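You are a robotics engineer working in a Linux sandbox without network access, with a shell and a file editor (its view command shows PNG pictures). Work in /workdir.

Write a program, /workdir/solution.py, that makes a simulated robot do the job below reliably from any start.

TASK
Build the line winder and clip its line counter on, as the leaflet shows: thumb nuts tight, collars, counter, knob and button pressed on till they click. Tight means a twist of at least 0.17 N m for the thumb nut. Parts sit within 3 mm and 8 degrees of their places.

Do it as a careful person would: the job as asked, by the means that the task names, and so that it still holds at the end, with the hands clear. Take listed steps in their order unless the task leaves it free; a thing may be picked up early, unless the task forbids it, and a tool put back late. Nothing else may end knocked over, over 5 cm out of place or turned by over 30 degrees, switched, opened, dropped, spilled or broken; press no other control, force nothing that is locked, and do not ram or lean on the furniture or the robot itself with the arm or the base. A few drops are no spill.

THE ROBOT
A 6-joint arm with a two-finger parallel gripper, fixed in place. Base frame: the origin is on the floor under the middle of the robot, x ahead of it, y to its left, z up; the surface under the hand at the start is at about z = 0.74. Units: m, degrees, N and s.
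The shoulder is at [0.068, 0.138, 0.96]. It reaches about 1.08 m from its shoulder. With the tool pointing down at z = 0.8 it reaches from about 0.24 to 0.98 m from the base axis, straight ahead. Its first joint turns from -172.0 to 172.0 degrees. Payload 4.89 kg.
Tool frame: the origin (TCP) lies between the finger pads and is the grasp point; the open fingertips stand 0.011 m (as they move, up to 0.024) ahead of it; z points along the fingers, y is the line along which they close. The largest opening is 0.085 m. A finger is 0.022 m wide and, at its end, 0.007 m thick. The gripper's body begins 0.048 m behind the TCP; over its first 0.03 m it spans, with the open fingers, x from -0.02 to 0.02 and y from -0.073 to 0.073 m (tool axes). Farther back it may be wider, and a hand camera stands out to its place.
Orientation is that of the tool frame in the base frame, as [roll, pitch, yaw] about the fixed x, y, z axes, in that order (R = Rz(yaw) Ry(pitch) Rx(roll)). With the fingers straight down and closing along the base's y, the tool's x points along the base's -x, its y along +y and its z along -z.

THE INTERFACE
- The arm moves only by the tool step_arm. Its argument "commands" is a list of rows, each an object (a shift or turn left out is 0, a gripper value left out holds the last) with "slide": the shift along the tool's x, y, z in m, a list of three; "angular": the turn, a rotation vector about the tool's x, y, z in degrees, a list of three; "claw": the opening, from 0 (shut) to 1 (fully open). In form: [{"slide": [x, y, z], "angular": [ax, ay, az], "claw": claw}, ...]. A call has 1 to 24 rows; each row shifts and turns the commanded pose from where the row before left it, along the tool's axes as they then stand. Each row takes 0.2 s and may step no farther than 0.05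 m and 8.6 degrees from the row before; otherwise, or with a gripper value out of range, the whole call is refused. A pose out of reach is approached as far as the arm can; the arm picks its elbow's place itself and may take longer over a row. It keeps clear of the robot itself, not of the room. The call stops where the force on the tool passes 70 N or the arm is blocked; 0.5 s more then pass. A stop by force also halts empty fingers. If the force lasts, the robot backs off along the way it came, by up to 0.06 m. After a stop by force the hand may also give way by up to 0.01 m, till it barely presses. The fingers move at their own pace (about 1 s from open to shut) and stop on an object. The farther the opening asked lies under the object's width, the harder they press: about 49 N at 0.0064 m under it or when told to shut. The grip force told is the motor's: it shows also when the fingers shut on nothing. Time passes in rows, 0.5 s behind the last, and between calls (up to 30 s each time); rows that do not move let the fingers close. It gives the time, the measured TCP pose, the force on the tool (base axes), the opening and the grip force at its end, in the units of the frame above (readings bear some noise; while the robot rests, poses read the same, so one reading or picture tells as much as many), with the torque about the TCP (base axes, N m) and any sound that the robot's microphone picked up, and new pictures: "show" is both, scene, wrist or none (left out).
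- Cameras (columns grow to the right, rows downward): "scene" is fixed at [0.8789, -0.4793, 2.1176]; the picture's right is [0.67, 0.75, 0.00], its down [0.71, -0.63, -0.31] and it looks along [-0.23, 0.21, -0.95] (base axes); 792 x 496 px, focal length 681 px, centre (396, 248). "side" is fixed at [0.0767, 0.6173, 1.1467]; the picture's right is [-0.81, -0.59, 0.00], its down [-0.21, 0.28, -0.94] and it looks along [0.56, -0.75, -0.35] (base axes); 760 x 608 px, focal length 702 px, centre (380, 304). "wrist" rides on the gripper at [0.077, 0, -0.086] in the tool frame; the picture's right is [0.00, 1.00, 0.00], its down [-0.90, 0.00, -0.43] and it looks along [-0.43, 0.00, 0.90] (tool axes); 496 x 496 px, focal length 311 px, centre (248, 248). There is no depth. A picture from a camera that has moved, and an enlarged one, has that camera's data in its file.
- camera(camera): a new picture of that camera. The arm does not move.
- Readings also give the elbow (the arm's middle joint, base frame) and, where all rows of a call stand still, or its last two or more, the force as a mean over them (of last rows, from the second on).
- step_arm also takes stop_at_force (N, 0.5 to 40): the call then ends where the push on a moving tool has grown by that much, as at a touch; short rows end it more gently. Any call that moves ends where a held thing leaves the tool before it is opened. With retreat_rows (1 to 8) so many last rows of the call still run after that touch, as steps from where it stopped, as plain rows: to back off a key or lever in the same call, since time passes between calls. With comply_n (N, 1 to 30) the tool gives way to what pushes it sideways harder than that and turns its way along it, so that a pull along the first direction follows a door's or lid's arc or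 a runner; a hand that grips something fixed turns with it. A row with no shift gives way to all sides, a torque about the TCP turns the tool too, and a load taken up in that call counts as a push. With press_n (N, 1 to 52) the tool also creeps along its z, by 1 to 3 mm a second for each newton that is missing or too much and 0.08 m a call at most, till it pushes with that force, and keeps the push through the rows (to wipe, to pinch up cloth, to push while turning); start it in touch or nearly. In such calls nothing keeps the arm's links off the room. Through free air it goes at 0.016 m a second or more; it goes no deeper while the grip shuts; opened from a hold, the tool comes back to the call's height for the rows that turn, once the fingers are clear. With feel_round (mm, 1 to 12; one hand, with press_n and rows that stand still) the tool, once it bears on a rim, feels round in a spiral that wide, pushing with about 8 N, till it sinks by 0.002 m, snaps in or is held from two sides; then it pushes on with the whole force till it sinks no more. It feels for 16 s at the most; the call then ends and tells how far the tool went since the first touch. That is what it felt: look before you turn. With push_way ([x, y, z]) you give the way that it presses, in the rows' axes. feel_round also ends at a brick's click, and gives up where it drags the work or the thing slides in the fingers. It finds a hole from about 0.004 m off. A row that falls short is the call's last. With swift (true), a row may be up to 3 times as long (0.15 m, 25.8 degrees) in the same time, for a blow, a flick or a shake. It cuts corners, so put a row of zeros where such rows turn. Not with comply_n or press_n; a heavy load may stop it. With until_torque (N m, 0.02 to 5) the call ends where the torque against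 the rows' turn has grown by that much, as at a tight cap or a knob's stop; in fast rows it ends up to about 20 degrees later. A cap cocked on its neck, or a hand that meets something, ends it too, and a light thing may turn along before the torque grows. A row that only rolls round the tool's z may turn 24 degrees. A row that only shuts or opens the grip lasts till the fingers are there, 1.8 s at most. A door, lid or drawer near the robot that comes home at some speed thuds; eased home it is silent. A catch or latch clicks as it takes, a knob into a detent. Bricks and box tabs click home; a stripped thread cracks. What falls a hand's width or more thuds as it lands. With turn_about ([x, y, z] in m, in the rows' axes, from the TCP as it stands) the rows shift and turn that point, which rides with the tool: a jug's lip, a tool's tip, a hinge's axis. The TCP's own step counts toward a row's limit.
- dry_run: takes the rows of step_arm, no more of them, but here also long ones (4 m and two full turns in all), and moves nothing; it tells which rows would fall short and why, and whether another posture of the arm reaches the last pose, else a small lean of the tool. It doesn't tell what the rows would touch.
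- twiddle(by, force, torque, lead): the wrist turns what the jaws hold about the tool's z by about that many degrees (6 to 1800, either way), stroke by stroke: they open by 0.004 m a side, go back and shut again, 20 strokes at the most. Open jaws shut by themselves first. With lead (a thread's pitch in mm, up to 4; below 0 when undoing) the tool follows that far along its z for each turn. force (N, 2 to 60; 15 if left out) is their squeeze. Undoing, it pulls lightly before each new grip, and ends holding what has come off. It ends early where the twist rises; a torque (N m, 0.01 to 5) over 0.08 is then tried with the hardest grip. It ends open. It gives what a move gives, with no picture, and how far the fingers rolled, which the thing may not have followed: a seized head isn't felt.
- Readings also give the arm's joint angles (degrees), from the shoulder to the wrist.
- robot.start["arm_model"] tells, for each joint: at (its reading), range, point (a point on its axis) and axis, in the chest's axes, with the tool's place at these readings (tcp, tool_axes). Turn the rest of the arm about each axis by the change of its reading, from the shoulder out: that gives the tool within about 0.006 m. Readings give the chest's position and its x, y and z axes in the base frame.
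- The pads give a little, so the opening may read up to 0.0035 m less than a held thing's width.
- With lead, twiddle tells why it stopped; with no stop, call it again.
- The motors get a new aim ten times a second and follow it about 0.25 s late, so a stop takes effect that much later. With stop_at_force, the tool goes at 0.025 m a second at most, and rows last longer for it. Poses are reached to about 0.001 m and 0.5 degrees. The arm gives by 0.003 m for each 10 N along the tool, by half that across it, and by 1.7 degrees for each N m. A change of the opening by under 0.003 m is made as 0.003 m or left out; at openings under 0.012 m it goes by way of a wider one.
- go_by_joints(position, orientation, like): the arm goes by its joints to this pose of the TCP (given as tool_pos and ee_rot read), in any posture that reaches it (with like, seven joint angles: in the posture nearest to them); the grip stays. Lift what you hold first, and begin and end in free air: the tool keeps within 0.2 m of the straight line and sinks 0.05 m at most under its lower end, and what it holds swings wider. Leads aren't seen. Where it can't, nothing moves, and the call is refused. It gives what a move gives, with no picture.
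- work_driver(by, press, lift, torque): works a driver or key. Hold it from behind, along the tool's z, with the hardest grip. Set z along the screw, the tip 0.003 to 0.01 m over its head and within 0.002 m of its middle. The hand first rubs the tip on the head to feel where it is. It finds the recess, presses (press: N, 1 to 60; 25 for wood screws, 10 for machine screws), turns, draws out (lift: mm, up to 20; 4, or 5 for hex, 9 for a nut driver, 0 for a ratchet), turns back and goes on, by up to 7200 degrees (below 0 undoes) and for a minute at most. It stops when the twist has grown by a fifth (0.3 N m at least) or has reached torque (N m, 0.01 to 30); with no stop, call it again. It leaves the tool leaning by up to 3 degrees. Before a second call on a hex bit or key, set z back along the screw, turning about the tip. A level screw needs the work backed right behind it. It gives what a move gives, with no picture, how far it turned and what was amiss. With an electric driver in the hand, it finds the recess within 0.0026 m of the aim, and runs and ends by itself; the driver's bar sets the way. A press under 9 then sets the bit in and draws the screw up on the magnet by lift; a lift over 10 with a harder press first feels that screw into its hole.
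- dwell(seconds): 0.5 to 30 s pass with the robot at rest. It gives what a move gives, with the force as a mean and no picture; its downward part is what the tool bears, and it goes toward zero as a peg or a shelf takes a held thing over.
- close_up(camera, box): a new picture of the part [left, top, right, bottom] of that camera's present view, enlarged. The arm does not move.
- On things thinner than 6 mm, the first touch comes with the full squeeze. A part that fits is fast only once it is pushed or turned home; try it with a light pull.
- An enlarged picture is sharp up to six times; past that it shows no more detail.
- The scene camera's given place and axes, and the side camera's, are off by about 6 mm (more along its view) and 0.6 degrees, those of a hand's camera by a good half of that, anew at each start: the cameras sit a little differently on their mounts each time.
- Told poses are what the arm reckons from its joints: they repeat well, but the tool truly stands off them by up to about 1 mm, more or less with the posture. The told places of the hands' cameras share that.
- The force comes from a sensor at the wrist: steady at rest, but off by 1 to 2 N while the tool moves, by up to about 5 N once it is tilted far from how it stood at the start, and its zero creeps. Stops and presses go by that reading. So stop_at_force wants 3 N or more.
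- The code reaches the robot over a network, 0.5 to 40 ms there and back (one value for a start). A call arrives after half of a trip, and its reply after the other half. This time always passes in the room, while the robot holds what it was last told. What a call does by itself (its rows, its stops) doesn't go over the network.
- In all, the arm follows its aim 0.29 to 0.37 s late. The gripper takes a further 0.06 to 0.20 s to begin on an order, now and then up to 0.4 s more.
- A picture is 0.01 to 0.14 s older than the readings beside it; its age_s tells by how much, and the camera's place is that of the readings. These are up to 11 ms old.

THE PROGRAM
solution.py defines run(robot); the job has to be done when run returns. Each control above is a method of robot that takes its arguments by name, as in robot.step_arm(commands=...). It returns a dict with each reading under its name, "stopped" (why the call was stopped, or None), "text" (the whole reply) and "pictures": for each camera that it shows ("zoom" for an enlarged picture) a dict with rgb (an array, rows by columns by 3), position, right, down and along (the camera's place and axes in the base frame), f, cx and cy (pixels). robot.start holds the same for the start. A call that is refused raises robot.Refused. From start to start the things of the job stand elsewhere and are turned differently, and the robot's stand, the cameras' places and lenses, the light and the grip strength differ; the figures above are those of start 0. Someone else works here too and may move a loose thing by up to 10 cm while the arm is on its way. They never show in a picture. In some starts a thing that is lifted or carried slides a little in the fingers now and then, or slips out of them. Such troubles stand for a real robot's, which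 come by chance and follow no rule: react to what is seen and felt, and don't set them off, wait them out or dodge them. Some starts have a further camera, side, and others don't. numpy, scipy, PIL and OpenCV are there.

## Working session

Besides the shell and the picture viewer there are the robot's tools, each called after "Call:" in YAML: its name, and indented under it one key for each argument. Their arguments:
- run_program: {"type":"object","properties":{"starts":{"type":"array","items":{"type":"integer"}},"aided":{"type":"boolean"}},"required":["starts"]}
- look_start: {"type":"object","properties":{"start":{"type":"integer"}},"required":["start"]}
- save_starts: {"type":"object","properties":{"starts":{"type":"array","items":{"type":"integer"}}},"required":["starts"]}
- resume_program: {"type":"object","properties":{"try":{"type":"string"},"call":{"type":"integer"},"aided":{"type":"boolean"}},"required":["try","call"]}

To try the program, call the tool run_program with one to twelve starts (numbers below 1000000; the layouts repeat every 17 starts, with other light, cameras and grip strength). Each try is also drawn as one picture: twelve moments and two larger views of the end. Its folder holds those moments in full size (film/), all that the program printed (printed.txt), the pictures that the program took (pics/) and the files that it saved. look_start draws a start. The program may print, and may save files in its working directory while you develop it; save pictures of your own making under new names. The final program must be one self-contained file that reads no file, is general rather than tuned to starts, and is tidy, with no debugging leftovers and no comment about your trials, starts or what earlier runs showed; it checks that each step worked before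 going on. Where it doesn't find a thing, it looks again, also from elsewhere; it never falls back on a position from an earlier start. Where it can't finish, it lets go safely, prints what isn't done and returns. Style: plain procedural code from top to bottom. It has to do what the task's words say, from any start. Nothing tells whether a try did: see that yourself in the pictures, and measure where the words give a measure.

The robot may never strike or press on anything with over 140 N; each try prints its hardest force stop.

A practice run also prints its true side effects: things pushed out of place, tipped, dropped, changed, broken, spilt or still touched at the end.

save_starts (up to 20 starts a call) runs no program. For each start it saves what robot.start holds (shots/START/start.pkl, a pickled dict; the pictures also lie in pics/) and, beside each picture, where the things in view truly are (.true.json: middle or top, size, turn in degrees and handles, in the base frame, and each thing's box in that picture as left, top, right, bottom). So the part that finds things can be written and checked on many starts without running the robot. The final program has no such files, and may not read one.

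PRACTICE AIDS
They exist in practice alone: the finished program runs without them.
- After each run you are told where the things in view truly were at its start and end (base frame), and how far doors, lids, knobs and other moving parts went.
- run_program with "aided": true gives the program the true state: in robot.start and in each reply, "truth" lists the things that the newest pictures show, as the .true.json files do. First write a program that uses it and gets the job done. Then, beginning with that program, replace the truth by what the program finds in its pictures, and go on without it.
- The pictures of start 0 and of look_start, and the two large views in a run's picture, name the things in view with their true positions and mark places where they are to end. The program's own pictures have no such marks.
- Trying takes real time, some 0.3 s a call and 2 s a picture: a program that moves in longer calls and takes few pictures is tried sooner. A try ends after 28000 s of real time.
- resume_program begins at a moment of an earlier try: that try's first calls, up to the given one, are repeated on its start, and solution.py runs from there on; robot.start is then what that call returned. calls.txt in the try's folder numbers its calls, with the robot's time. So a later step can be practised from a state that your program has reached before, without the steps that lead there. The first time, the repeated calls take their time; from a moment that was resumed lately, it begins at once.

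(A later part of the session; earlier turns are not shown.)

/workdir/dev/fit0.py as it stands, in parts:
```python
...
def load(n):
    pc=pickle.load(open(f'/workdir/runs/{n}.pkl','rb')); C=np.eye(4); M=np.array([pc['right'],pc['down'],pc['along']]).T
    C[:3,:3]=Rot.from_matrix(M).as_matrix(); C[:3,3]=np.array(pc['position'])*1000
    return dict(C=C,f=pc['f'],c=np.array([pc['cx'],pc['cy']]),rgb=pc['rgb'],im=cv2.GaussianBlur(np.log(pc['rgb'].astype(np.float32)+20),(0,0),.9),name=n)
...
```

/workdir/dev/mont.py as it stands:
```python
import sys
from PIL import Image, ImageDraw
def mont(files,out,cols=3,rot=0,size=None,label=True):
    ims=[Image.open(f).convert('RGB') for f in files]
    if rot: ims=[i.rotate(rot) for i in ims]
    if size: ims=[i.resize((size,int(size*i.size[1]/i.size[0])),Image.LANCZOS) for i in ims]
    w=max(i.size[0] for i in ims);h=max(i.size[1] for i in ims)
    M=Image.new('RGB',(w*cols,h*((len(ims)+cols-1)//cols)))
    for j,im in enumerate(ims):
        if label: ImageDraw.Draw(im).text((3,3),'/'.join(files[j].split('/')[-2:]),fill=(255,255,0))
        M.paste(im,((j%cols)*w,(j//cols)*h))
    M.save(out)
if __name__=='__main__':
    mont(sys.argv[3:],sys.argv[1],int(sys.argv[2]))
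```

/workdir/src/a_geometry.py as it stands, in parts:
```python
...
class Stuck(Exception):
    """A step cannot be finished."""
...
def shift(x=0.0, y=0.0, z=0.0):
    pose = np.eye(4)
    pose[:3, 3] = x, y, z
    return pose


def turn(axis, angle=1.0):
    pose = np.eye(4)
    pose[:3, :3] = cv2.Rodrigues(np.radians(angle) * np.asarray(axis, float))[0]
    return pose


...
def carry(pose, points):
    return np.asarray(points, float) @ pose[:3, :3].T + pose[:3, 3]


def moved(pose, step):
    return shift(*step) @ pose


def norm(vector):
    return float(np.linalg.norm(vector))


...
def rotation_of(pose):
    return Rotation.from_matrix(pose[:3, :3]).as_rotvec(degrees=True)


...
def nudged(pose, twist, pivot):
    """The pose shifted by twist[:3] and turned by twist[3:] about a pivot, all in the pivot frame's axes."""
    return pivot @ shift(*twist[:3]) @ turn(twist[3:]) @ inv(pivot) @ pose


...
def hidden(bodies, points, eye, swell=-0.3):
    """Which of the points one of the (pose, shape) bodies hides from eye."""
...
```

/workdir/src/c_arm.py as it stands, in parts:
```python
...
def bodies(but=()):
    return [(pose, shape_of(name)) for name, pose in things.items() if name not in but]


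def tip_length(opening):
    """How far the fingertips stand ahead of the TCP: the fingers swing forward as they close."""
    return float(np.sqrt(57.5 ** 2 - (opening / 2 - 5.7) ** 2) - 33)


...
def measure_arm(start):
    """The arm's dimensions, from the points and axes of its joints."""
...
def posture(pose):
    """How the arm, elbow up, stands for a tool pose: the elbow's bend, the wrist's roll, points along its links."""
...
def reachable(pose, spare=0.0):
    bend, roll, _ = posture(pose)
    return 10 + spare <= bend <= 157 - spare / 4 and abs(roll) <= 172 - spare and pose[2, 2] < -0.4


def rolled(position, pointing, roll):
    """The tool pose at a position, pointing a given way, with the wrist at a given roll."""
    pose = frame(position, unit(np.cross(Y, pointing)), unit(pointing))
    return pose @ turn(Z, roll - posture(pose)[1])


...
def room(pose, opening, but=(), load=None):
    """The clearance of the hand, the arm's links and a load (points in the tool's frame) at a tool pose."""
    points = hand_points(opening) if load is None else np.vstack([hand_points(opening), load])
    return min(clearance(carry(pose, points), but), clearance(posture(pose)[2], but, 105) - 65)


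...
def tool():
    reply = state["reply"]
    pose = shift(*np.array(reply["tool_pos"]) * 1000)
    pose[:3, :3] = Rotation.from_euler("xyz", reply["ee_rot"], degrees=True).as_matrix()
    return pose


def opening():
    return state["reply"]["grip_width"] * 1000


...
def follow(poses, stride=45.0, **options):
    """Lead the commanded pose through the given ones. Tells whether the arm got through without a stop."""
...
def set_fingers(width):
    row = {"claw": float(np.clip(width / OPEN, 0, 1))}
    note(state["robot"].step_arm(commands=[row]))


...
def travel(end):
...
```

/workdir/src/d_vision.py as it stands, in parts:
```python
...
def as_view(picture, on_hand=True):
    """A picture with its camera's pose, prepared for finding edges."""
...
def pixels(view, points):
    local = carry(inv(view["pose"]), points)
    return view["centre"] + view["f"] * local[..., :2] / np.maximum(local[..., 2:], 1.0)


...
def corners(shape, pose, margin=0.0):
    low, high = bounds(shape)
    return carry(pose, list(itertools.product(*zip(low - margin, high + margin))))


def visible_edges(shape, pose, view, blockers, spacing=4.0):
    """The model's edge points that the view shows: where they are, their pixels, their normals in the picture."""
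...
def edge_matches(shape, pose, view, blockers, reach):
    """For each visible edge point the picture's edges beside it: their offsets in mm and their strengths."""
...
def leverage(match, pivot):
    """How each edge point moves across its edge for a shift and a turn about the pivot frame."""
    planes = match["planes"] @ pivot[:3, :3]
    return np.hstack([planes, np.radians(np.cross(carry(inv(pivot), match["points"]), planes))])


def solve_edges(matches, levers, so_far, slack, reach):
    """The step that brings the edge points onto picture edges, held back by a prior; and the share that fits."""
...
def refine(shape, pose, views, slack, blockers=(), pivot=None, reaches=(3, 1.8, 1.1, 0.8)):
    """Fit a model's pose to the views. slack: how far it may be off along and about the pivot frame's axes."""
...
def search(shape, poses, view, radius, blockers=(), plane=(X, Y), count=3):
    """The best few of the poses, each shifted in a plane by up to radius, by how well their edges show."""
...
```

View /workdir/start0/pics/000_scene.png

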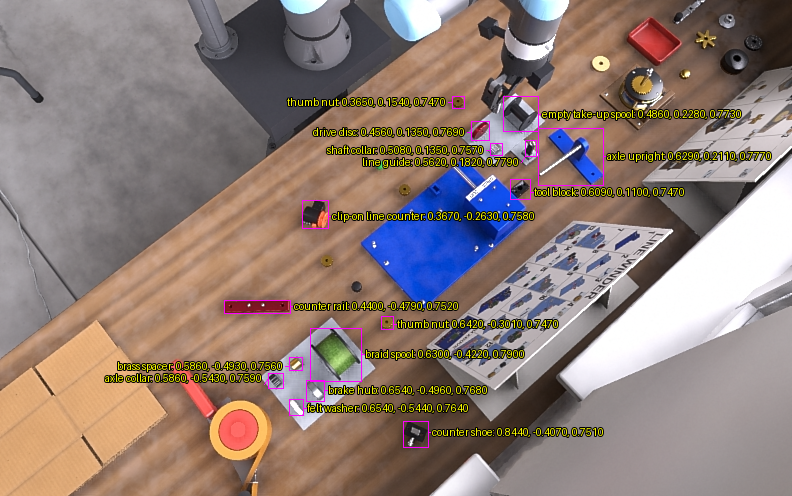

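```bash
cd /workdir; cat > src/e_base.py <<'EOF'
# ---------------------------------------------------------------- finding the base

def viewpoints(target, distance, rolls=(0, 45, -45, 90, -90, 135, -135, 165, -165), slants=(15,)):
    """Tool poses that look at a point from a distance, slanting so many degrees from straight above."""
    sight = carry(turn(X, 10), Z)  # the point shows above the picture's middle, clear of the fingers
    for slant, roll in itertools.product(slants, rolls):
        pose = rolled(target, -Z, roll) @ turn(Y, 15.5 - slant)
        pose = moved(pose, target - carry(pose @ CAMERA, distance * sight))
        if (reachable(pose, 2) and room(pose, opening()) > 20
                and not hidden(bodies(), np.array([target + 30 * Z]), (pose @ CAMERA)[:3, 3]).any()):
            yield pose


def look_at(target, distance, **choices):
    """Take the camera to the first viewpoint that there is. Tells whether there was one."""
    for pose in viewpoints(np.asarray(target, float), distance, **choices):
        travel(pose)
        return True
    return False


def blue_plates(view):
    """The large blue patches within reach, the most likely first: each one's middle and its long side's heading."""
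    rgb = cv2.GaussianBlur(view["rgb"], (0, 0), 1)
    blue = np.log((rgb[..., 2] + 12) / (rgb[..., 0] + 12))
    ticks = np.arange(-1100, 1100, 4.0)
    x, y = np.meshgrid(ticks, ticks)
    spots = pixels(view, np.dstack([x, y, np.full_like(x, state["bench"] + 10)])).astype(np.float32)
    plan = cv2.remap(blue, spots[..., 0], spots[..., 1], cv2.INTER_LINEAR) * (np.hypot(x, y) < 1100)
    mask = cv2.morphologyEx((plan > 0.7).astype(np.uint8), cv2.MORPH_CLOSE, np.ones((5, 5)))
    mask = cv2.morphologyEx(mask, cv2.MORPH_OPEN, cv2.getStructuringElement(cv2.MORPH_ELLIPSE, (17, 17)))
    count, labels = cv2.connectedComponents(mask)
    plates = []
    for label in range(1, count):
        patch = labels == label
        middle, sides, heading = cv2.minAreaRect(np.float32([x[patch], y[patch]]).T)
        likeness = np.median(plan[patch]) - abs(np.log(16 * patch.sum() / 60000))
        plates.append((likeness, np.r_[middle, state["bench"]], heading + 90 * (sides[0] > sides[1])))
    return [plate[1:] for plate in sorted(plates, key=lambda plate: -plate[0])]


def base_near(place):
    """The base's pose if it stands near the place."""
    for _ in range(3):
        if not look_at(place, 470, slants=(10, 25, 40)):
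            return None
        view = photo()
        plates = [plate for plate in blue_plates(view) if norm(plate[0] - place) < 300]
        if not plates:
            return None
        guesses = [shift(*plates[0][0]) @ turn(Z, plates[0][1] + half + more)
                   for half in (0, 180) for more in range(-12, 13, 2)]
        fits = [refine(SHAPES["base"], guess, [view], (9, 9, 3, 0.2, 0.2, 3), reaches=(9, 6, 4, 3))
                for guess in search(SHAPES["base"], guesses, view, 45, count=4)]
        pose, fit = max(fits, key=lambda found: found[1])
        if fit > 0.5 and norm(pose[:3, 3] - place) < 90:
            return pose
        place = plates[0][0]
    return None


def find_base():
    """Try the blue patches that the scene camera shows; else swing the hand camera round the robot."""
    places = [plate[0] for plate in blue_plates(as_view(state["robot"].start["pictures"]["scene"], False))]
    places += [carry(turn(Z, heading), (620, 0, state["bench"])) for heading in (0, 35, -35, 70, -70)]
    for place in places:
        if (pose := base_near(place)) is not None:
            things["base"] = shift(*pose[:2, 3], state["bench"]) @ turn(Z, rotation_of(pose)[2])
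            return
    raise Stuck("the base was not found")


def feel_bench():
    """Touch the base's plate with the fingertips: that gives the height of everything."""
    set_fingers(20)
    over = rolled(carry(things["base"], (15, -85, 22 + tip_length(20))), -Z, 0)
    travel(over)
    if follow([moved(over, -24 * Z)], stride=4, stop_at_force=4):
        raise Stuck("the base's plate was not felt")
    state["bench"] = things["base"][2, 3] = tool()[2, 3] - tip_length(opening()) - 10
    follow([over])
    set_fingers(OPEN)


def calibrate():
    """Fit the hand camera's true seat and the base's pose together, to views of the base from all sides."""
    views, target = [], carry(things["base"], (-10, 55, 35))
    for roll, distance in ((0, 330), (80, 200), (160, 300), (160, 190), (-80, 300), (-160, 210), (-30, 190)):
        if look_at(target, distance, rolls=(roll,), slants=(20, 35, 10)):
            views.append(photo(corners([box((-10, 70, 40), (150, 130, 60))], things["base"])))
    twist, slack = np.zeros(12), np.array([8, 8, 0.1, 0.01, 0.01, 2, 3, 3, 4, 0.5, 0.5, 0.5])
    for reach in (6, 4, 3, 2, 1.5, 1.2, 1, 1):
        base, matches, levers = nudged(things["base"], twist[:6], things["base"]), [], []
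        for view in views:
            view["pose"] = view["told"] @ shift(*twist[6:9]) @ turn(twist[9:])
            if match := edge_matches(SHAPES["base"], base, view, [], reach):
                matches.append(match)
                levers.append(np.hstack([leverage(match, base), -leverage(match, view["pose"])]))
        step, fit = solve_edges(matches, levers, twist, slack, reach)
        twist += step
    if len(views) < 4 or fit < 0.4:
        raise Stuck("the hand camera could not be calibrated")
    things["base"] = nudged(things["base"], twist[:6], things["base"])
    state["lens"] = shift(*twist[6:9]) @ turn(twist[9:])


def begin(robot):
    things.clear()
    state.update(robot=robot, reply=robot.start, hands={}, bench=740.0, held=None, grip=None, lens=np.eye(4))
    state.update(aim=tool(), wrist=as_view(robot.start["pictures"]["wrist"]))
    measure_arm(robot.start)


EOF
cat > dev/hooks.py <<'EOF'

# ================= DEV HOOKS =================
import pickle, time as _time, os, sys
np.set_printoptions(precision=2, suppress=True, linewidth=160)
DEV = dict(calls=0, pics=0, n=0)

class Spy:
    def __init__(self, robot):
        self._r = robot; self.start = robot.start; self.Refused = robot.Refused
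    def __getattr__(self, name):
        f = getattr(self._r, name)
        def g(**kw):
            DEV['calls'] += 1
            r = f(**kw)
            DEV['pics'] += len(r.get('pictures') or {})
            with open('log.txt', 'a') as o:
                k = {a: (b if a != 'commands' else len(b)) for a, b in kw.items()}
                t = r.get('text', '')
                o.write(f"[{DEV['calls']}] {name} {k}\n" + ('' if name in ('camera', 'close_up') else '    ' + t.replace('\n', ' | ') + '\n'))
            return r
        return g

def log(*a):
    with open('log.txt', 'a') as o:
        print('##', *a, file=o)

def say(*a):
    print(f"[{DEV['calls']}]", *a); log(*a)

def checkpoint(label):
    keep = {k: v for k, v in state.items() if k not in ('robot', 'reply', 'hands')}
    pickle.dump((keep, dict(things), DEV['calls']), open(f"ck_{DEV['calls']:04d}_{label.replace(' ', '_')}.pkl", 'wb'))

def restore(robot, path):
    keep, th, DEV['calls'] = pickle.load(open(path, 'rb'))
    state.update(keep); things.clear(); things.update(th)
    state.update(robot=robot, reply=robot.start, hands={})

def brief(pose, ref=None):
    p = pose if ref is None else inv(ref) @ pose
    return f"{p[:3, 3]} {rotation_of(p)}"

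def overlay(view, items, label, blockers=()):
    img = np.ascontiguousarray(np.clip((view['rgb'] / 255) ** 0.75 * 255, 0, 255).astype(np.uint8)[..., ::-1])
    cols = [(0, 255, 255), (255, 0, 255), (0, 255, 0), (255, 255, 0)]
    for i, (shape, pose) in enumerate(items):
        _, spots, _ = visible_edges(shape, pose, view, list(blockers), 6)
        for u, v in spots:
            cv2.circle(img, (int(round(u * 16)), int(round(v * 16))), 12, cols[i % 4], -1, cv2.LINE_AA, 4)
    DEV['n'] += 1
    cv2.putText(img, f"{DEV['calls']} {label}", (4, 14), 0, 0.45, (255, 255, 255), 1)
    os.makedirs('ov', exist_ok=True)
    cv2.imwrite(f"ov/{DEV['calls']:04d}_{DEV['n']:03d}_{label.split(':')[0].replace(' ', '_')}.jpg", img)

def slim(view):
    return dict({k: v for k, v in view.items() if k not in ('tones', 'maps', 'rgb')}, rgb=view['rgb'].astype(np.uint8))

def fat(view):
    rgb = view['rgb'].astype(np.float32)
    return dict(view, rgb=rgb, tones=cv2.GaussianBlur(np.log(rgb + 25), (0, 0), 0.9))

_photo = photo
def photo(points=None):
    view = _photo(points)
    os.makedirs('views', exist_ok=True)
    pickle.dump(dict(slim(view), tool=tool(), opening=opening()), open(f"views/{DEV['calls']:04d}.pkl", 'wb'))
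    DEV['view'] = view
    return view
EOF
cat > dev/build.sh <<'EOF'
#!/bin/bash
# usage: build.sh [devscript]
cd /workdir
if [ -n "$1" ]; then cat src/*.py dev/hooks.py "$@" > solution.py; else cat src/*.py > solution.py; fi
python3 -c "import ast;ast.parse(open('/workdir/solution.py').read())" && wc -l solution.py
cat src/*.py dev/hooks.py > dev/sol.py
EOF
chmod +x dev/build.sh
cat > dev/x1.py <<'EOF'
def run(robot):
    robot = Spy(robot); t0 = _time.process_time()
    begin(robot)
    find_base(); say('base', brief(things['base']))
    overlay(DEV['view'], [(SHAPES['base'], things['base'])], 'base')
    feel_bench(); say('bench', state['bench'])
    calibrate(); say('base', brief(things['base']), 'lens', brief(state['lens']))
    v = DEV['view']; overlay(v, [(SHAPES['base'], things['base'])], 'cal')
    checkpoint('cal')
    say('cpu', _time.process_time() - t0)
EOF
dev/build.sh dev/x1.py
cat > dev/o1.py <<'EOF'
import sys; sys.path.insert(0,'/workdir/dev')
from sol import *
for s in range(17):
    st=pickle.load(open(f'/workdir/shots/{s}/start.pkl','rb'))
    class R: start=st
    begin(R)
    pl=blue_plates(as_view(st['pictures']['scene'],False))
    print(s,[(p[:2].round(),round(h)) for p,h in pl], posture(tool())[:2], st['joint angles'][3], st['joint angles'][6])
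print(state['arm'])
EOF
python3 dev/o1.py
```

```text
845 solution.py
0 [(array([584., -68.]), 180)] (np.float64(107.09261189971627), np.float64(-3.423900349993545)) 107.1 -3.4
1 [(array([593., 339.]), 45), (array([-294.,  314.]), 135)] (np.float64(95.07246321997714), np.float64(30.78008654275308)) 95.0 30.7
2 [(array([567., 313.]), 45)] (np.float64(113.07421725915465), np.float64(41.61407082420249)) 113.1 41.7
3 [(array([530., 350.]), 44)] (np.float64(109.47312073079182), np.float64(50.538483671271585)) 109.4 50.5
4 [(array([602., 430.]), 45)] (np.float64(106.65851526009804), np.float64(-22.521756284423)) 106.7 -22.5
5 [(array([537., 443.]), 135), (array([-312.,  276.]), 45)] (np.float64(101.16159422607528), np.float64(5.657080243929627)) 101.1 5.6
6 [(array([631., 463.]), 45)] (np.float64(98.94553737587), np.float64(-19.4302063957613)) 99.0 -19.4
7 [(array([608., 426.]), 45)] (np.float64(101.34949559276014), np.float64(52.22786135403874)) 101.3 52.2
8 [(array([638., 314.]), 45)] (np.float64(98.7667086661153), np.float64(-23.081731315842966)) 98.7 -23.1
9 [(array([602., 292.]), 45), (array([-231.,  303.]), 45)] (np.float64(91.8580242978987), np.float64(-8.282817990421325)) 91.8 -8.3
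10 [(array([566., 332.]), 45)] (np.float64(91.26312641377409), np.float64(-27.81775275638638)) 91.3 -27.9
11 [(array([728., -80.]), 180), (array([174., 488.]), 180)] (np.float64(96.90108858216463), np.float64(-43.44775277286474)) 96.9 -43.4
12 [(array([603., 278.]), 46)] (np.float64(101.25169120696789), np.float64(17.237115605474635)) 101.2 17.2
13 [(array([635., 323.]), 45)] (np.float64(99.88438283447456), np.float64(57.83433382084709)) 99.9 57.9
14 [(array([579., 457.]), 45)] (np.float64(119.00989510711864), np.float64(33.78890590935381)) 119.1 33.8
15 [(array([ 586., -122.]), 180)] (np.float64(105.32908391944463), np.float64(-9.201201362115391)) 105.4 -9.3
16 [(array([ 586., -234.]), 180)] (np.float64(111.63082555869569), np.float64(-67.87566967608639)) 111.6 -67.9
{'root': array([ 60. ,  -0.1, 960. ]), 'side': np.float64(133.9028), 'upper': 424.9581293595081, 'fore': 392.04282877203383, 'wrist': 100.02917697973037, 'hand': np.float64(241.99999999999994)}
```

```bash
cd /workdir; ls src dev; tail -12 solution.py
```

```text
dev:
__pycache__
build.sh
fit0.py
hooks.py
lib.py
mont.py
o1.py
sol.py
t1.py
t2.py
t3.py
t4.py
t5.py
x1.py

src:
a_geometry.py
b_parts.py
c_arm.py
d_vision.py
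e_base.py
    DEV['view'] = view
    return view
def run(robot):
    robot = Spy(robot); t0 = _time.process_time()
    begin(robot)
    find_base(); say('base', brief(things['base']))
    overlay(DEV['view'], [(SHAPES['base'], things['base'])], 'base')
    feel_bench(); say('bench', state['bench'])
    calibrate(); say('base', brief(things['base']), 'lens', brief(state['lens']))
    v = DEV['view']; overlay(v, [(SHAPES['base'], things['base'])], 'cal')
    checkpoint('cal')
    say('cpu', _time.process_time() - t0)
```

Call:
run_program:
  starts: [0,5]

```text
start 0: the program ran to its end; ended at 36 s after 22 calls; force stops 0; side effects: none; picture: runs/007_start0/film.png
truly, at the start (base frame, m): axle upright middle [0.629, 0.211, 0.777], turned 85.0 degrees; brake hub middle [0.654, -0.496, 0.768], turned 0.0 degrees; felt washer middle [0.654, -0.544, 0.764], turned 0.0 degrees; braid spool middle [0.63, -0.422, 0.79], turned 0.0 degrees; brass spacer middle [0.586, -0.493, 0.756], turned 0.0 degrees; drive disc middle [0.456, 0.135, 0.769], turned -90.0 degrees; empty take-up spool middle [0.486, 0.228, 0.773], turned -90.0 degrees; counter rail middle [0.44, -0.479, 0.752], turned -130.0 degrees; counter shoe middle [0.844, -0.407, 0.751], turned 25.0 degrees; line guide middle [0.562, 0.182, 0.779], turned -90.0 degrees; tool block middle [0.609, 0.11, 0.747], turned -90.0 degrees; axle collar middle [0.586, -0.543, 0.759], turned 0.0 degrees; shaft collar middle [0.508, 0.135, 0.757], turned -90.0 degrees; clip-on line counter middle [0.367, -0.263, 0.758], turned 121.0 degrees; thumb nut middle [0.365, 0.154, 0.747], turned -165.0 degrees; thumb nut middle [0.642, -0.301, 0.747], turned -132.0 degrees
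truly, at the end (base frame, m): axle upright middle [0.629, 0.211, 0.777], turned 85.0 degrees; brake hub middle [0.654, -0.496, 0.768], turned 0.0 degrees; felt washer middle [0.654, -0.544, 0.764], turned 0.0 degrees; braid spool middle [0.63, -0.422, 0.79], turned 0.0 degrees; brass spacer middle [0.586, -0.493, 0.756], turned 0.0 degrees; drive disc middle [0.456, 0.135, 0.769], turned -90.0 degrees; empty take-up spool middle [0.486, 0.228, 0.773], turned -90.0 degrees; counter rail middle [0.44, -0.479, 0.752], turned -130.0 degrees; counter shoe middle [0.844, -0.407, 0.751], turned 25.0 degrees; line guide middle [0.562, 0.182, 0.779], turned -90.0 degrees; tool block middle [0.609, 0.11, 0.747], turned -90.0 degrees; axle collar middle [0.586, -0.543, 0.759], turned 0.0 degrees; shaft collar middle [0.508, 0.135, 0.757], turned -90.0 degrees; clip-on line counter middle [0.367, -0.263, 0.758], turned 121.0 degrees; thumb nut middle [0.365, 0.154, 0.747], turned -165.0 degrees; thumb nut middle [0.642, -0.301, 0.747], turned -132.0 degrees
[2] base [571.59 -81.17 740.  ] [ 0.    0.   -0.15]
[7] bench 740.1803044320715
[22] base [573.18 -80.1  740.18] [ 0.01 -0.    0.21] lens [-0.67  1.91 -3.65] [-0.05  0.35 -0.3 ]
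[22] cpu 1.394381228

start 5: the program crashed; ended at 38 s after 22 calls; force stops 0; side effects: none; picture: runs/007_start5/film.png
truly, at the start (base frame, m): axle upright middle [0.403, 0.621, 0.777], turned 135.0 degrees; brake hub middle [0.919, 0.147, 0.768], turned 45.0 degrees; felt washer middle [0.953, 0.113, 0.764], turned 45.0 degrees; braid spool middle [0.85, 0.182, 0.79], turned 45.0 degrees; brass spacer middle [0.869, 0.101, 0.756], turned 45.0 degrees; drive disc middle [0.333, 0.453, 0.769], turned -45.0 degrees; empty take-up spool middle [0.289, 0.54, 0.773], turned -45.0 degrees; counter rail middle [0.507, 0.028, 0.752], turned 40.0 degrees; counter shoe middle [0.923, 0.296, 0.751], turned 21.0 degrees; line guide middle [0.375, 0.561, 0.779], turned -45.0 degrees; tool block middle [0.51, 0.725, 0.747], turned 112.0 degrees; axle collar middle [0.904, 0.066, 0.759], turned 45.0 degrees; shaft collar middle [0.37, 0.49, 0.757], turned -45.0 degrees; clip-on line counter middle [0.842, 0.038, 0.758], turned 11.0 degrees; thumb nut middle [0.775, 0.301, 0.747], turned 143.0 degrees; thumb nut middle [0.467, 0.296, 0.747], turned -154.0 degrees
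truly, at the end (base frame, m): axle upright middle [0.403, 0.621, 0.777], turned 135.0 degrees; brake hub middle [0.919, 0.147, 0.768], turned 45.0 degrees; felt washer middle [0.953, 0.113, 0.764], turned 45.0 degrees; braid spool middle [0.85, 0.182, 0.79], turned 45.0 degrees; brass spacer middle [0.869, 0.101, 0.756], turned 45.0 degrees; drive disc middle [0.333, 0.453, 0.769], turned -45.0 degrees; empty take-up spool middle [0.289, 0.54, 0.773], turned -45.0 degrees; counter rail middle [0.507, 0.028, 0.752], turned 40.0 degrees; counter shoe middle [0.923, 0.296, 0.751], turned 21.0 degrees; line guide middle [0.375, 0.561, 0.779], turned -45.0 degrees; tool block middle [0.51, 0.725, 0.747], turned 112.0 degrees; axle collar middle [0.904, 0.066, 0.759], turned 45.0 degrees; shaft collar middle [0.37, 0.49, 0.757], turned -45.0 degrees; clip-on line counter middle [0.842, 0.038, 0.758], turned 11.0 degrees; thumb nut middle [0.775, 0.301, 0.747], turned 143.0 degrees; thumb nut middle [0.467, 0.296, 0.747], turned -154.0 degrees
[2] base [559.76 385.25 740.  ] [ 0.    0.   44.56]
[7] bench 739.876357408134
Traceback (most recent call last):
  File "solution.py", line 842, in run
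    calibrate(); say('base', brief(things['base']), 'lens', brief(state['lens']))
    ~~~~~~~~~^^
  File "solution.py", line 756, in calibrate
    raise Stuck("the hand camera could not be calibrated")
<run_path>.Stuck: the hand camera could not be calibrated
```

```bash
cd /workdir; cat runs/007_start0/calls.txt | head -30; head -12 runs/007_start0/log.txt; cat > dev/o2.py <<'EOF'
import sys; sys.path.insert(0,'/workdir/dev')
from sol import *
import glob
from mont import mont
d=sys.argv[1]
fs=sorted(glob.glob(d+'/views/*.pkl'))
ims=[]
for f in fs:
    v=pickle.load(open(f,'rb')); ims.append(v['rgb'][...,::-1]); print(f, v['f'], v['grain'])
while len(ims)%4: ims.append(ims[0]*0)
im=np.vstack([np.hstack([cv2.resize(i,(400,400),interpolation=cv2.INTER_AREA) for i in ims[k:k+4]]) for k in range(0,len(ims),4)])
cv2.imwrite('/workdir/m0.png',im)
EOF
python3 dev/o2.py runs/007_start5
```

```text
1 2.0 s step_arm
2 2.0 s camera
3 4.1 s step_arm
4 6.9 s step_arm
5 8.4 s step_arm
6 9.2 s step_arm
7 10.8 s step_arm
8 13.4 s step_arm
9 13.4 s close_up
10 16.6 s step_arm
11 16.6 s close_up
12 19.6 s step_arm
13 19.6 s close_up
14 21.1 s step_arm
15 21.1 s close_up
16 26.5 s step_arm
17 28.9 s step_arm
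18 28.9 s close_up
19 31.7 s step_arm
20 31.7 s close_up
21 36.0 s step_arm
22 36.0 s close_up
[1] step_arm {'commands': 6}
    time: 2.0 | tool_pos: [0.5719, -0.0633, 1.1097] | ee_rot: [179.6, -5.5, 157.7] | force: [0.7, -0.3, -0.1] | ft_torque: [0.06, 0.12, 0.0] | grip_width: 0.0851 | grasp_force: 0.1 | joint angles: [-22.3, 4.0, 0.0, 89.4, 87.9, 89.6, 0.0] | elbow: [0.0901, -0.0051, 1.384] | joints allow a turn about the tool's z of: [170.0, -170.0] | chest position: [0.0, 0.0001, 0.9602] | chest axes: [[1.0, -0.0001, 0.0], [0.0001, 1.0, 0.0], [0.0, 0.0, 1.0]]
[2] camera {'camera': 'wrist'}
## base [571.59 -81.17 740.  ] [ 0.    0.   -0.15]
[3] step_arm {'commands': 1}
    time: 4.1 | tool_pos: [0.572, -0.0628, 1.1096] | ee_rot: [179.8, -5.5, 157.8] | force: [0.6, -0.3, -0.1] | mean force: [0.7, -0.36, -0.04] | ft_torque: [0.05, 0.11, -0.01] | grip_width: 0.0205 | grasp_force: 0.0 | joint angles: [-22.2, 4.0, 0.0, 89.5, 88.0, 89.8, 0.0] | elbow: [0.0901, -0.0051, 1.384] | joints allow a turn about the tool's z of: [170.0, -170.0] | chest position: [0.0, 0.0001, 0.9602] | chest axes: [[1.0, 0.0, 0.0], [0.0, 1.0, 0.0], [0.0, 0.0, 1.0]]
[4] step_arm {'commands': 11}
    time: 6.9 | tool_pos: [0.5866, -0.166, 0.7861] | ee_rot: [180.0, 0.0, 148.3] | force: [0.5, 0.0, 0.2] | ft_torque: [0.0, 0.09, 0.0] | grip_width: 0.0205 | grasp_force: 0.0 | joint angles: [-31.5, 27.3, 0.0, 114.8, 142.1, 90.0, 0.2] | elbow: [0.23, -0.0959, 1.3382] | joints allow a turn about the tool's z of: [170.0, -170.0] | chest position: [0.0, 0.0001, 0.9602] | chest axes: [[1.0, 0.0, 0.0], [0.0, 1.0, 0.0], [0.0, 0.0, 1.0]]
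[5] step_arm {'commands': 6, 'stop_at_force': 4}
    time: 8.4 | tool_pos: [0.5869, -0.1659, 0.7745] | ee_rot: [180.0, 0.0, 148.3] | force: [-0.2, -0.9, 0.4] | ft_torque: [0.13, -0.03, 0.0] | grip_width: 0.0205 | grasp_force: 0.0 | joint angles: [-31.5, 28.7, 0.0, 115.1, 143.8, 90.0, 0.2] | elbow: [0.2379, -0.101, 1.3328] | joints allow a turn about the tool's z of: [170.0, -170.0] | chest position: [0.0, 0.0001, 0.9602] | chest axes: [[1.0, 0.0, 0.0], [0.0, 1.0, 0.0], [0.0, 0.0, 1.0]] | stopped in row 5: the force on the tool changed by as much as was asked; the commanded pose now lies on the row's line, as far along as the tool got
[6] step_arm {'commands': 1}
    time: 9.2 | tool_pos: [0.586, -0.1665, 0.7858] | ee_rot: [180.0, 0.1, 148.3] | force: [0.0, -0.1, -0.5] | ft_torque: [0.01, 0.01, -0.03] | grip_width: 0.0205 | grasp_force: 0.0 | joint angles: [-31.6, 27.3, 0.0, 115.0, 142.3, 90.0, 0.1] | elbow: [0.23, -0.0959, 1.3382] | joints allow a turn about the tool's z of: [170.0, -170.0] | chest position: [0.0, 0.0001, 0.9602] | chest axes: [[1.0, 0.0, 0.0], [0.0, 1.0, 0.0], [0.0, 0.0, 1.0]]
runs/007_start5/views/0002.pkl 311.0 0.011584717780351639
runs/007_start5/views/0009.pkl 763.7 0.011242831125855446
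runs/007_start5/views/0011.pkl 405.9 0.010572242550551891
runs/007_start5/views/0013.pkl 763.7 0.00903532188385725
runs/007_start5/views/0015.pkl 433.3 0.009325462393462658
runs/007_start5/views/0018.pkl 659.2 0.01115426141768694
runs/007_start5/views/0020.pkl 438.2 0.010760987177491188
runs/007_start5/views/0022.pkl 428.5 0.011466890573501587
```

View /workdir/m0.png

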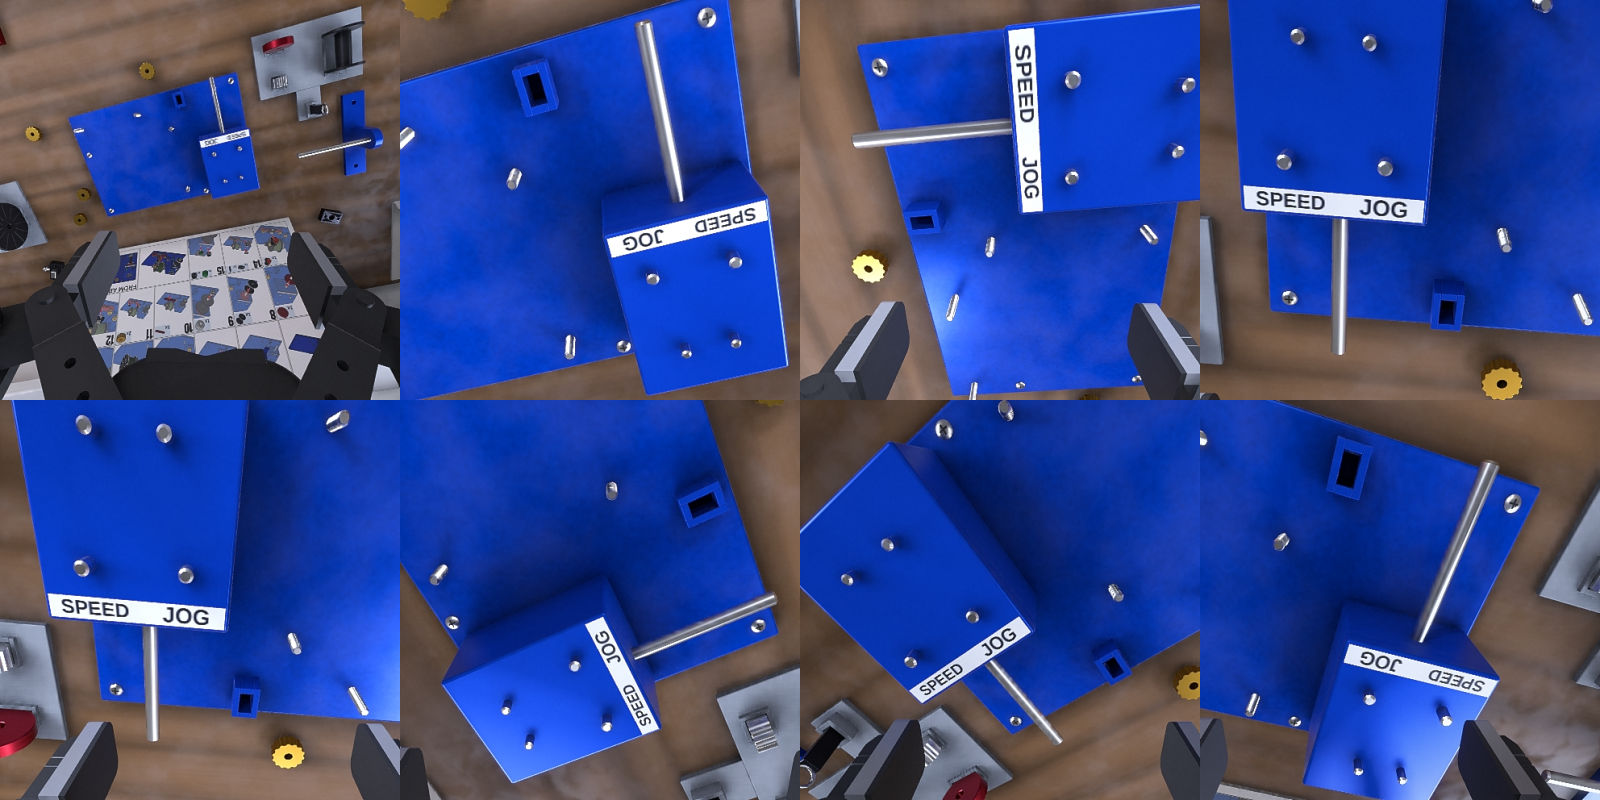

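```bash
cd /workdir; cat > dev/o3.py <<'EOF'
import sys; sys.path.insert(0,'/workdir/dev')
from sol import *
import glob
def sheet(ims,out,cols=4,size=400):
    ims=list(ims)
    while len(ims)%cols: ims.append(ims[0]*0)
    cv2.imwrite(out,np.vstack([np.hstack([cv2.resize(i,(size,size),interpolation=cv2.INTER_AREA) for i in ims[k:k+cols]]) for k in range(0,len(ims),cols)]))
def draw(view, items, blockers=(),sp=6):
    img = np.ascontiguousarray(np.clip((view['rgb'] / 255) ** 0.75 * 255, 0, 255).astype(np.uint8)[..., ::-1])
    cols = [(0, 255, 255), (255, 0, 255), (0, 255, 0), (255, 255, 0)]
    for i, (shape, pose) in enumerate(items):
        _, spots, _ = visible_edges(shape, pose, view, list(blockers), sp)
        for u, v in spots: cv2.circle(img, (int(round(u * 16)), int(round(v * 16))), 12, cols[i % 4], -1, cv2.LINE_AA, 4)
    return img
def views_of(d): return [fat(pickle.load(open(f,'rb'))) for f in sorted(glob.glob(d+'/views/*.pkl'))]
if __name__=='__main__':
  for d,b in (('runs/007_start0',shift(571.59,-81.17,740.18)@turn(Z,-.15)),('runs/007_start5',shift(559.76,385.25,739.88)@turn(Z,44.56))):
    views=views_of(d)[1:]
    twist, slack = np.zeros(12), np.array([8, 8, 0.1, 0.01, 0.01, 2, 3, 3, 4, 0.5, 0.5, 0.5])
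    for reach in (9,9,6,6, 4, 3, 2, 1.5, 1.2, 1, 1,1):
        base, matches, levers = nudged(b, twist[:6], b), [], []
        for view in views:
            view["pose"] = view["told"] @ shift(*twist[6:9]) @ turn(twist[9:])
            if match := edge_matches(SHAPES["base"], base, view, [], reach):
                matches.append(match)
                levers.append(np.hstack([leverage(match, base), -leverage(match, view["pose"])]))
        step, fit = solve_edges(matches, levers, twist, slack, reach)
        twist += step
        print(reach,twist,round(fit,2))
    for v in views:
        p,f=refine(SHAPES['base'],base,[v],(2,2,2,.3,.3,.3),reaches=(1.5,1,1),pivot=base@shift(0,70,50)); print('   ',brief(p@shift(0,70,50),base@shift(0,70,50)),round(f,2))
  sheet([draw(v,[(SHAPES['base'],base)]) for v in views[:6]],'m0.png',3,496)
EOF
python3 dev/o3.py
```

```text
9 [ 1.23  1.06 -0.    0.    0.    0.14 -0.48  1.73 -3.6  -0.1   0.25 -0.08] 0.64
9 [ 1.27  1.09 -0.    0.    0.    0.16 -0.55  1.86 -3.7  -0.09  0.27 -0.07] 0.69
6 [ 1.39  1.12 -0.    0.   -0.    0.25 -0.63  1.88 -3.65 -0.07  0.31 -0.14] 0.74
6 [ 1.4   1.13 -0.    0.   -0.    0.25 -0.63  1.87 -3.65 -0.07  0.31 -0.14] 0.74
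4 [ 1.5   1.12 -0.    0.    0.    0.32 -0.65  1.89 -3.64 -0.06  0.32 -0.22] 0.76
3 [ 1.53  1.11 -0.    0.    0.    0.33 -0.65  1.91 -3.64 -0.06  0.33 -0.24] 0.77
2 [ 1.58  1.09 -0.    0.01  0.    0.36 -0.67  1.92 -3.66 -0.05  0.34 -0.29] 0.79
1.5 [ 1.59  1.08  0.    0.01 -0.    0.37 -0.67  1.91 -3.66 -0.05  0.35 -0.3 ] 0.79
1.2 [ 1.59  1.08  0.    0.01 -0.    0.36 -0.67  1.91 -3.65 -0.05  0.35 -0.3 ] 0.79
1 [ 1.59  1.08  0.    0.01 -0.    0.36 -0.67  1.91 -3.65 -0.05  0.35 -0.3 ] 0.79
1 [ 1.59  1.08  0.    0.01 -0.    0.36 -0.67  1.91 -3.65 -0.05  0.35 -0.3 ] 0.79
1 [ 1.59  1.08  0.    0.01 -0.    0.36 -0.67  1.91 -3.65 -0.05  0.35 -0.3 ] 0.79
    [0.07 0.07 0.35] [0.05 0.28 0.03] 0.82
    [-0.04 -0.   -0.13] [0.03 0.   0.02] 0.85
    [ 0.15 -0.07  0.69] [ 0.07 -0.25 -0.07] 0.92
    [ 0.13 -0.25  0.24] [ 0.02 -0.31 -0.09] 0.85
    [ 0.04 -0.07  0.16] [0.1  0.14 0.09] 0.75
    [ 0.08  0.21 -0.09] [-0.03 -0.1  -0.04] 0.83
    [-0.24 -0.1   0.15] [0.06 0.25 0.07] 0.79
9 [ 3.42 -2.63 -0.   -0.   -0.    1.4   1.77  1.77 -6.15 -0.64 -0.44 -0.79] 0.12
9 [ 3.68 -6.26 -0.01 -0.    0.    0.61 -1.57  5.61 -5.8  -0.22 -0.35 -0.58] 0.45
6 [ 3.49 -6.51 -0.01  0.    0.    0.34 -2.36  6.26 -5.45 -0.11 -0.25 -0.4 ] 0.68
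6 [ 3.48 -6.51 -0.01  0.    0.    0.33 -2.34  6.27 -5.46 -0.1  -0.26 -0.39] 0.68
4 [ 3.6  -6.5  -0.01  0.    0.01  0.41 -2.44  6.24 -5.38 -0.1  -0.22 -0.47] 0.72
3 [ 3.66 -6.5  -0.01  0.01  0.01  0.43 -2.48  6.23 -5.34 -0.1  -0.2  -0.5 ] 0.74
2 [ 3.68 -6.53 -0.01  0.02  0.02  0.4  -2.51  6.24 -5.29 -0.09 -0.2  -0.48] 0.73
1.5 [ 3.68 -6.54 -0.01  0.02  0.03  0.38 -2.48  6.27 -5.25 -0.08 -0.21 -0.46] 0.73
1.2 [ 3.66 -6.56 -0.01  0.02  0.03  0.37 -2.44  6.33 -5.22 -0.06 -0.22 -0.44] 0.74
1 [ 3.67 -6.58 -0.01  0.02  0.02  0.37 -2.42  6.37 -5.19 -0.05 -0.23 -0.43] 0.74
1 [ 3.67 -6.57 -0.01  0.02  0.02  0.36 -2.42  6.36 -5.19 -0.05 -0.23 -0.43] 0.74
1 [ 3.66 -6.58 -0.01  0.02  0.02  0.36 -2.42  6.36 -5.19 -0.05 -0.23 -0.43] 0.74
    [ 0.01  0.05 -0.31] [-0.08  0.57  0.1 ] 0.81
    [ 0.15 -0.02 -0.37] [0.09 0.22 0.04] 0.85
    [ 0.12 -0.17  1.15] [ 0.22 -0.14 -0.05] 0.84
    [ 0.27 -0.36  0.2 ] [ 0.15 -0.11 -0.04] 0.8
    [0.07 0.22 0.02] [-0.03  0.38  0.1 ] 0.79
    [0.26 0.03 0.21] [ 0.01 -0.04  0.03] 0.81
    [ 0.01 -0.24  0.06] [0.12 0.5  0.15] 0.8
```

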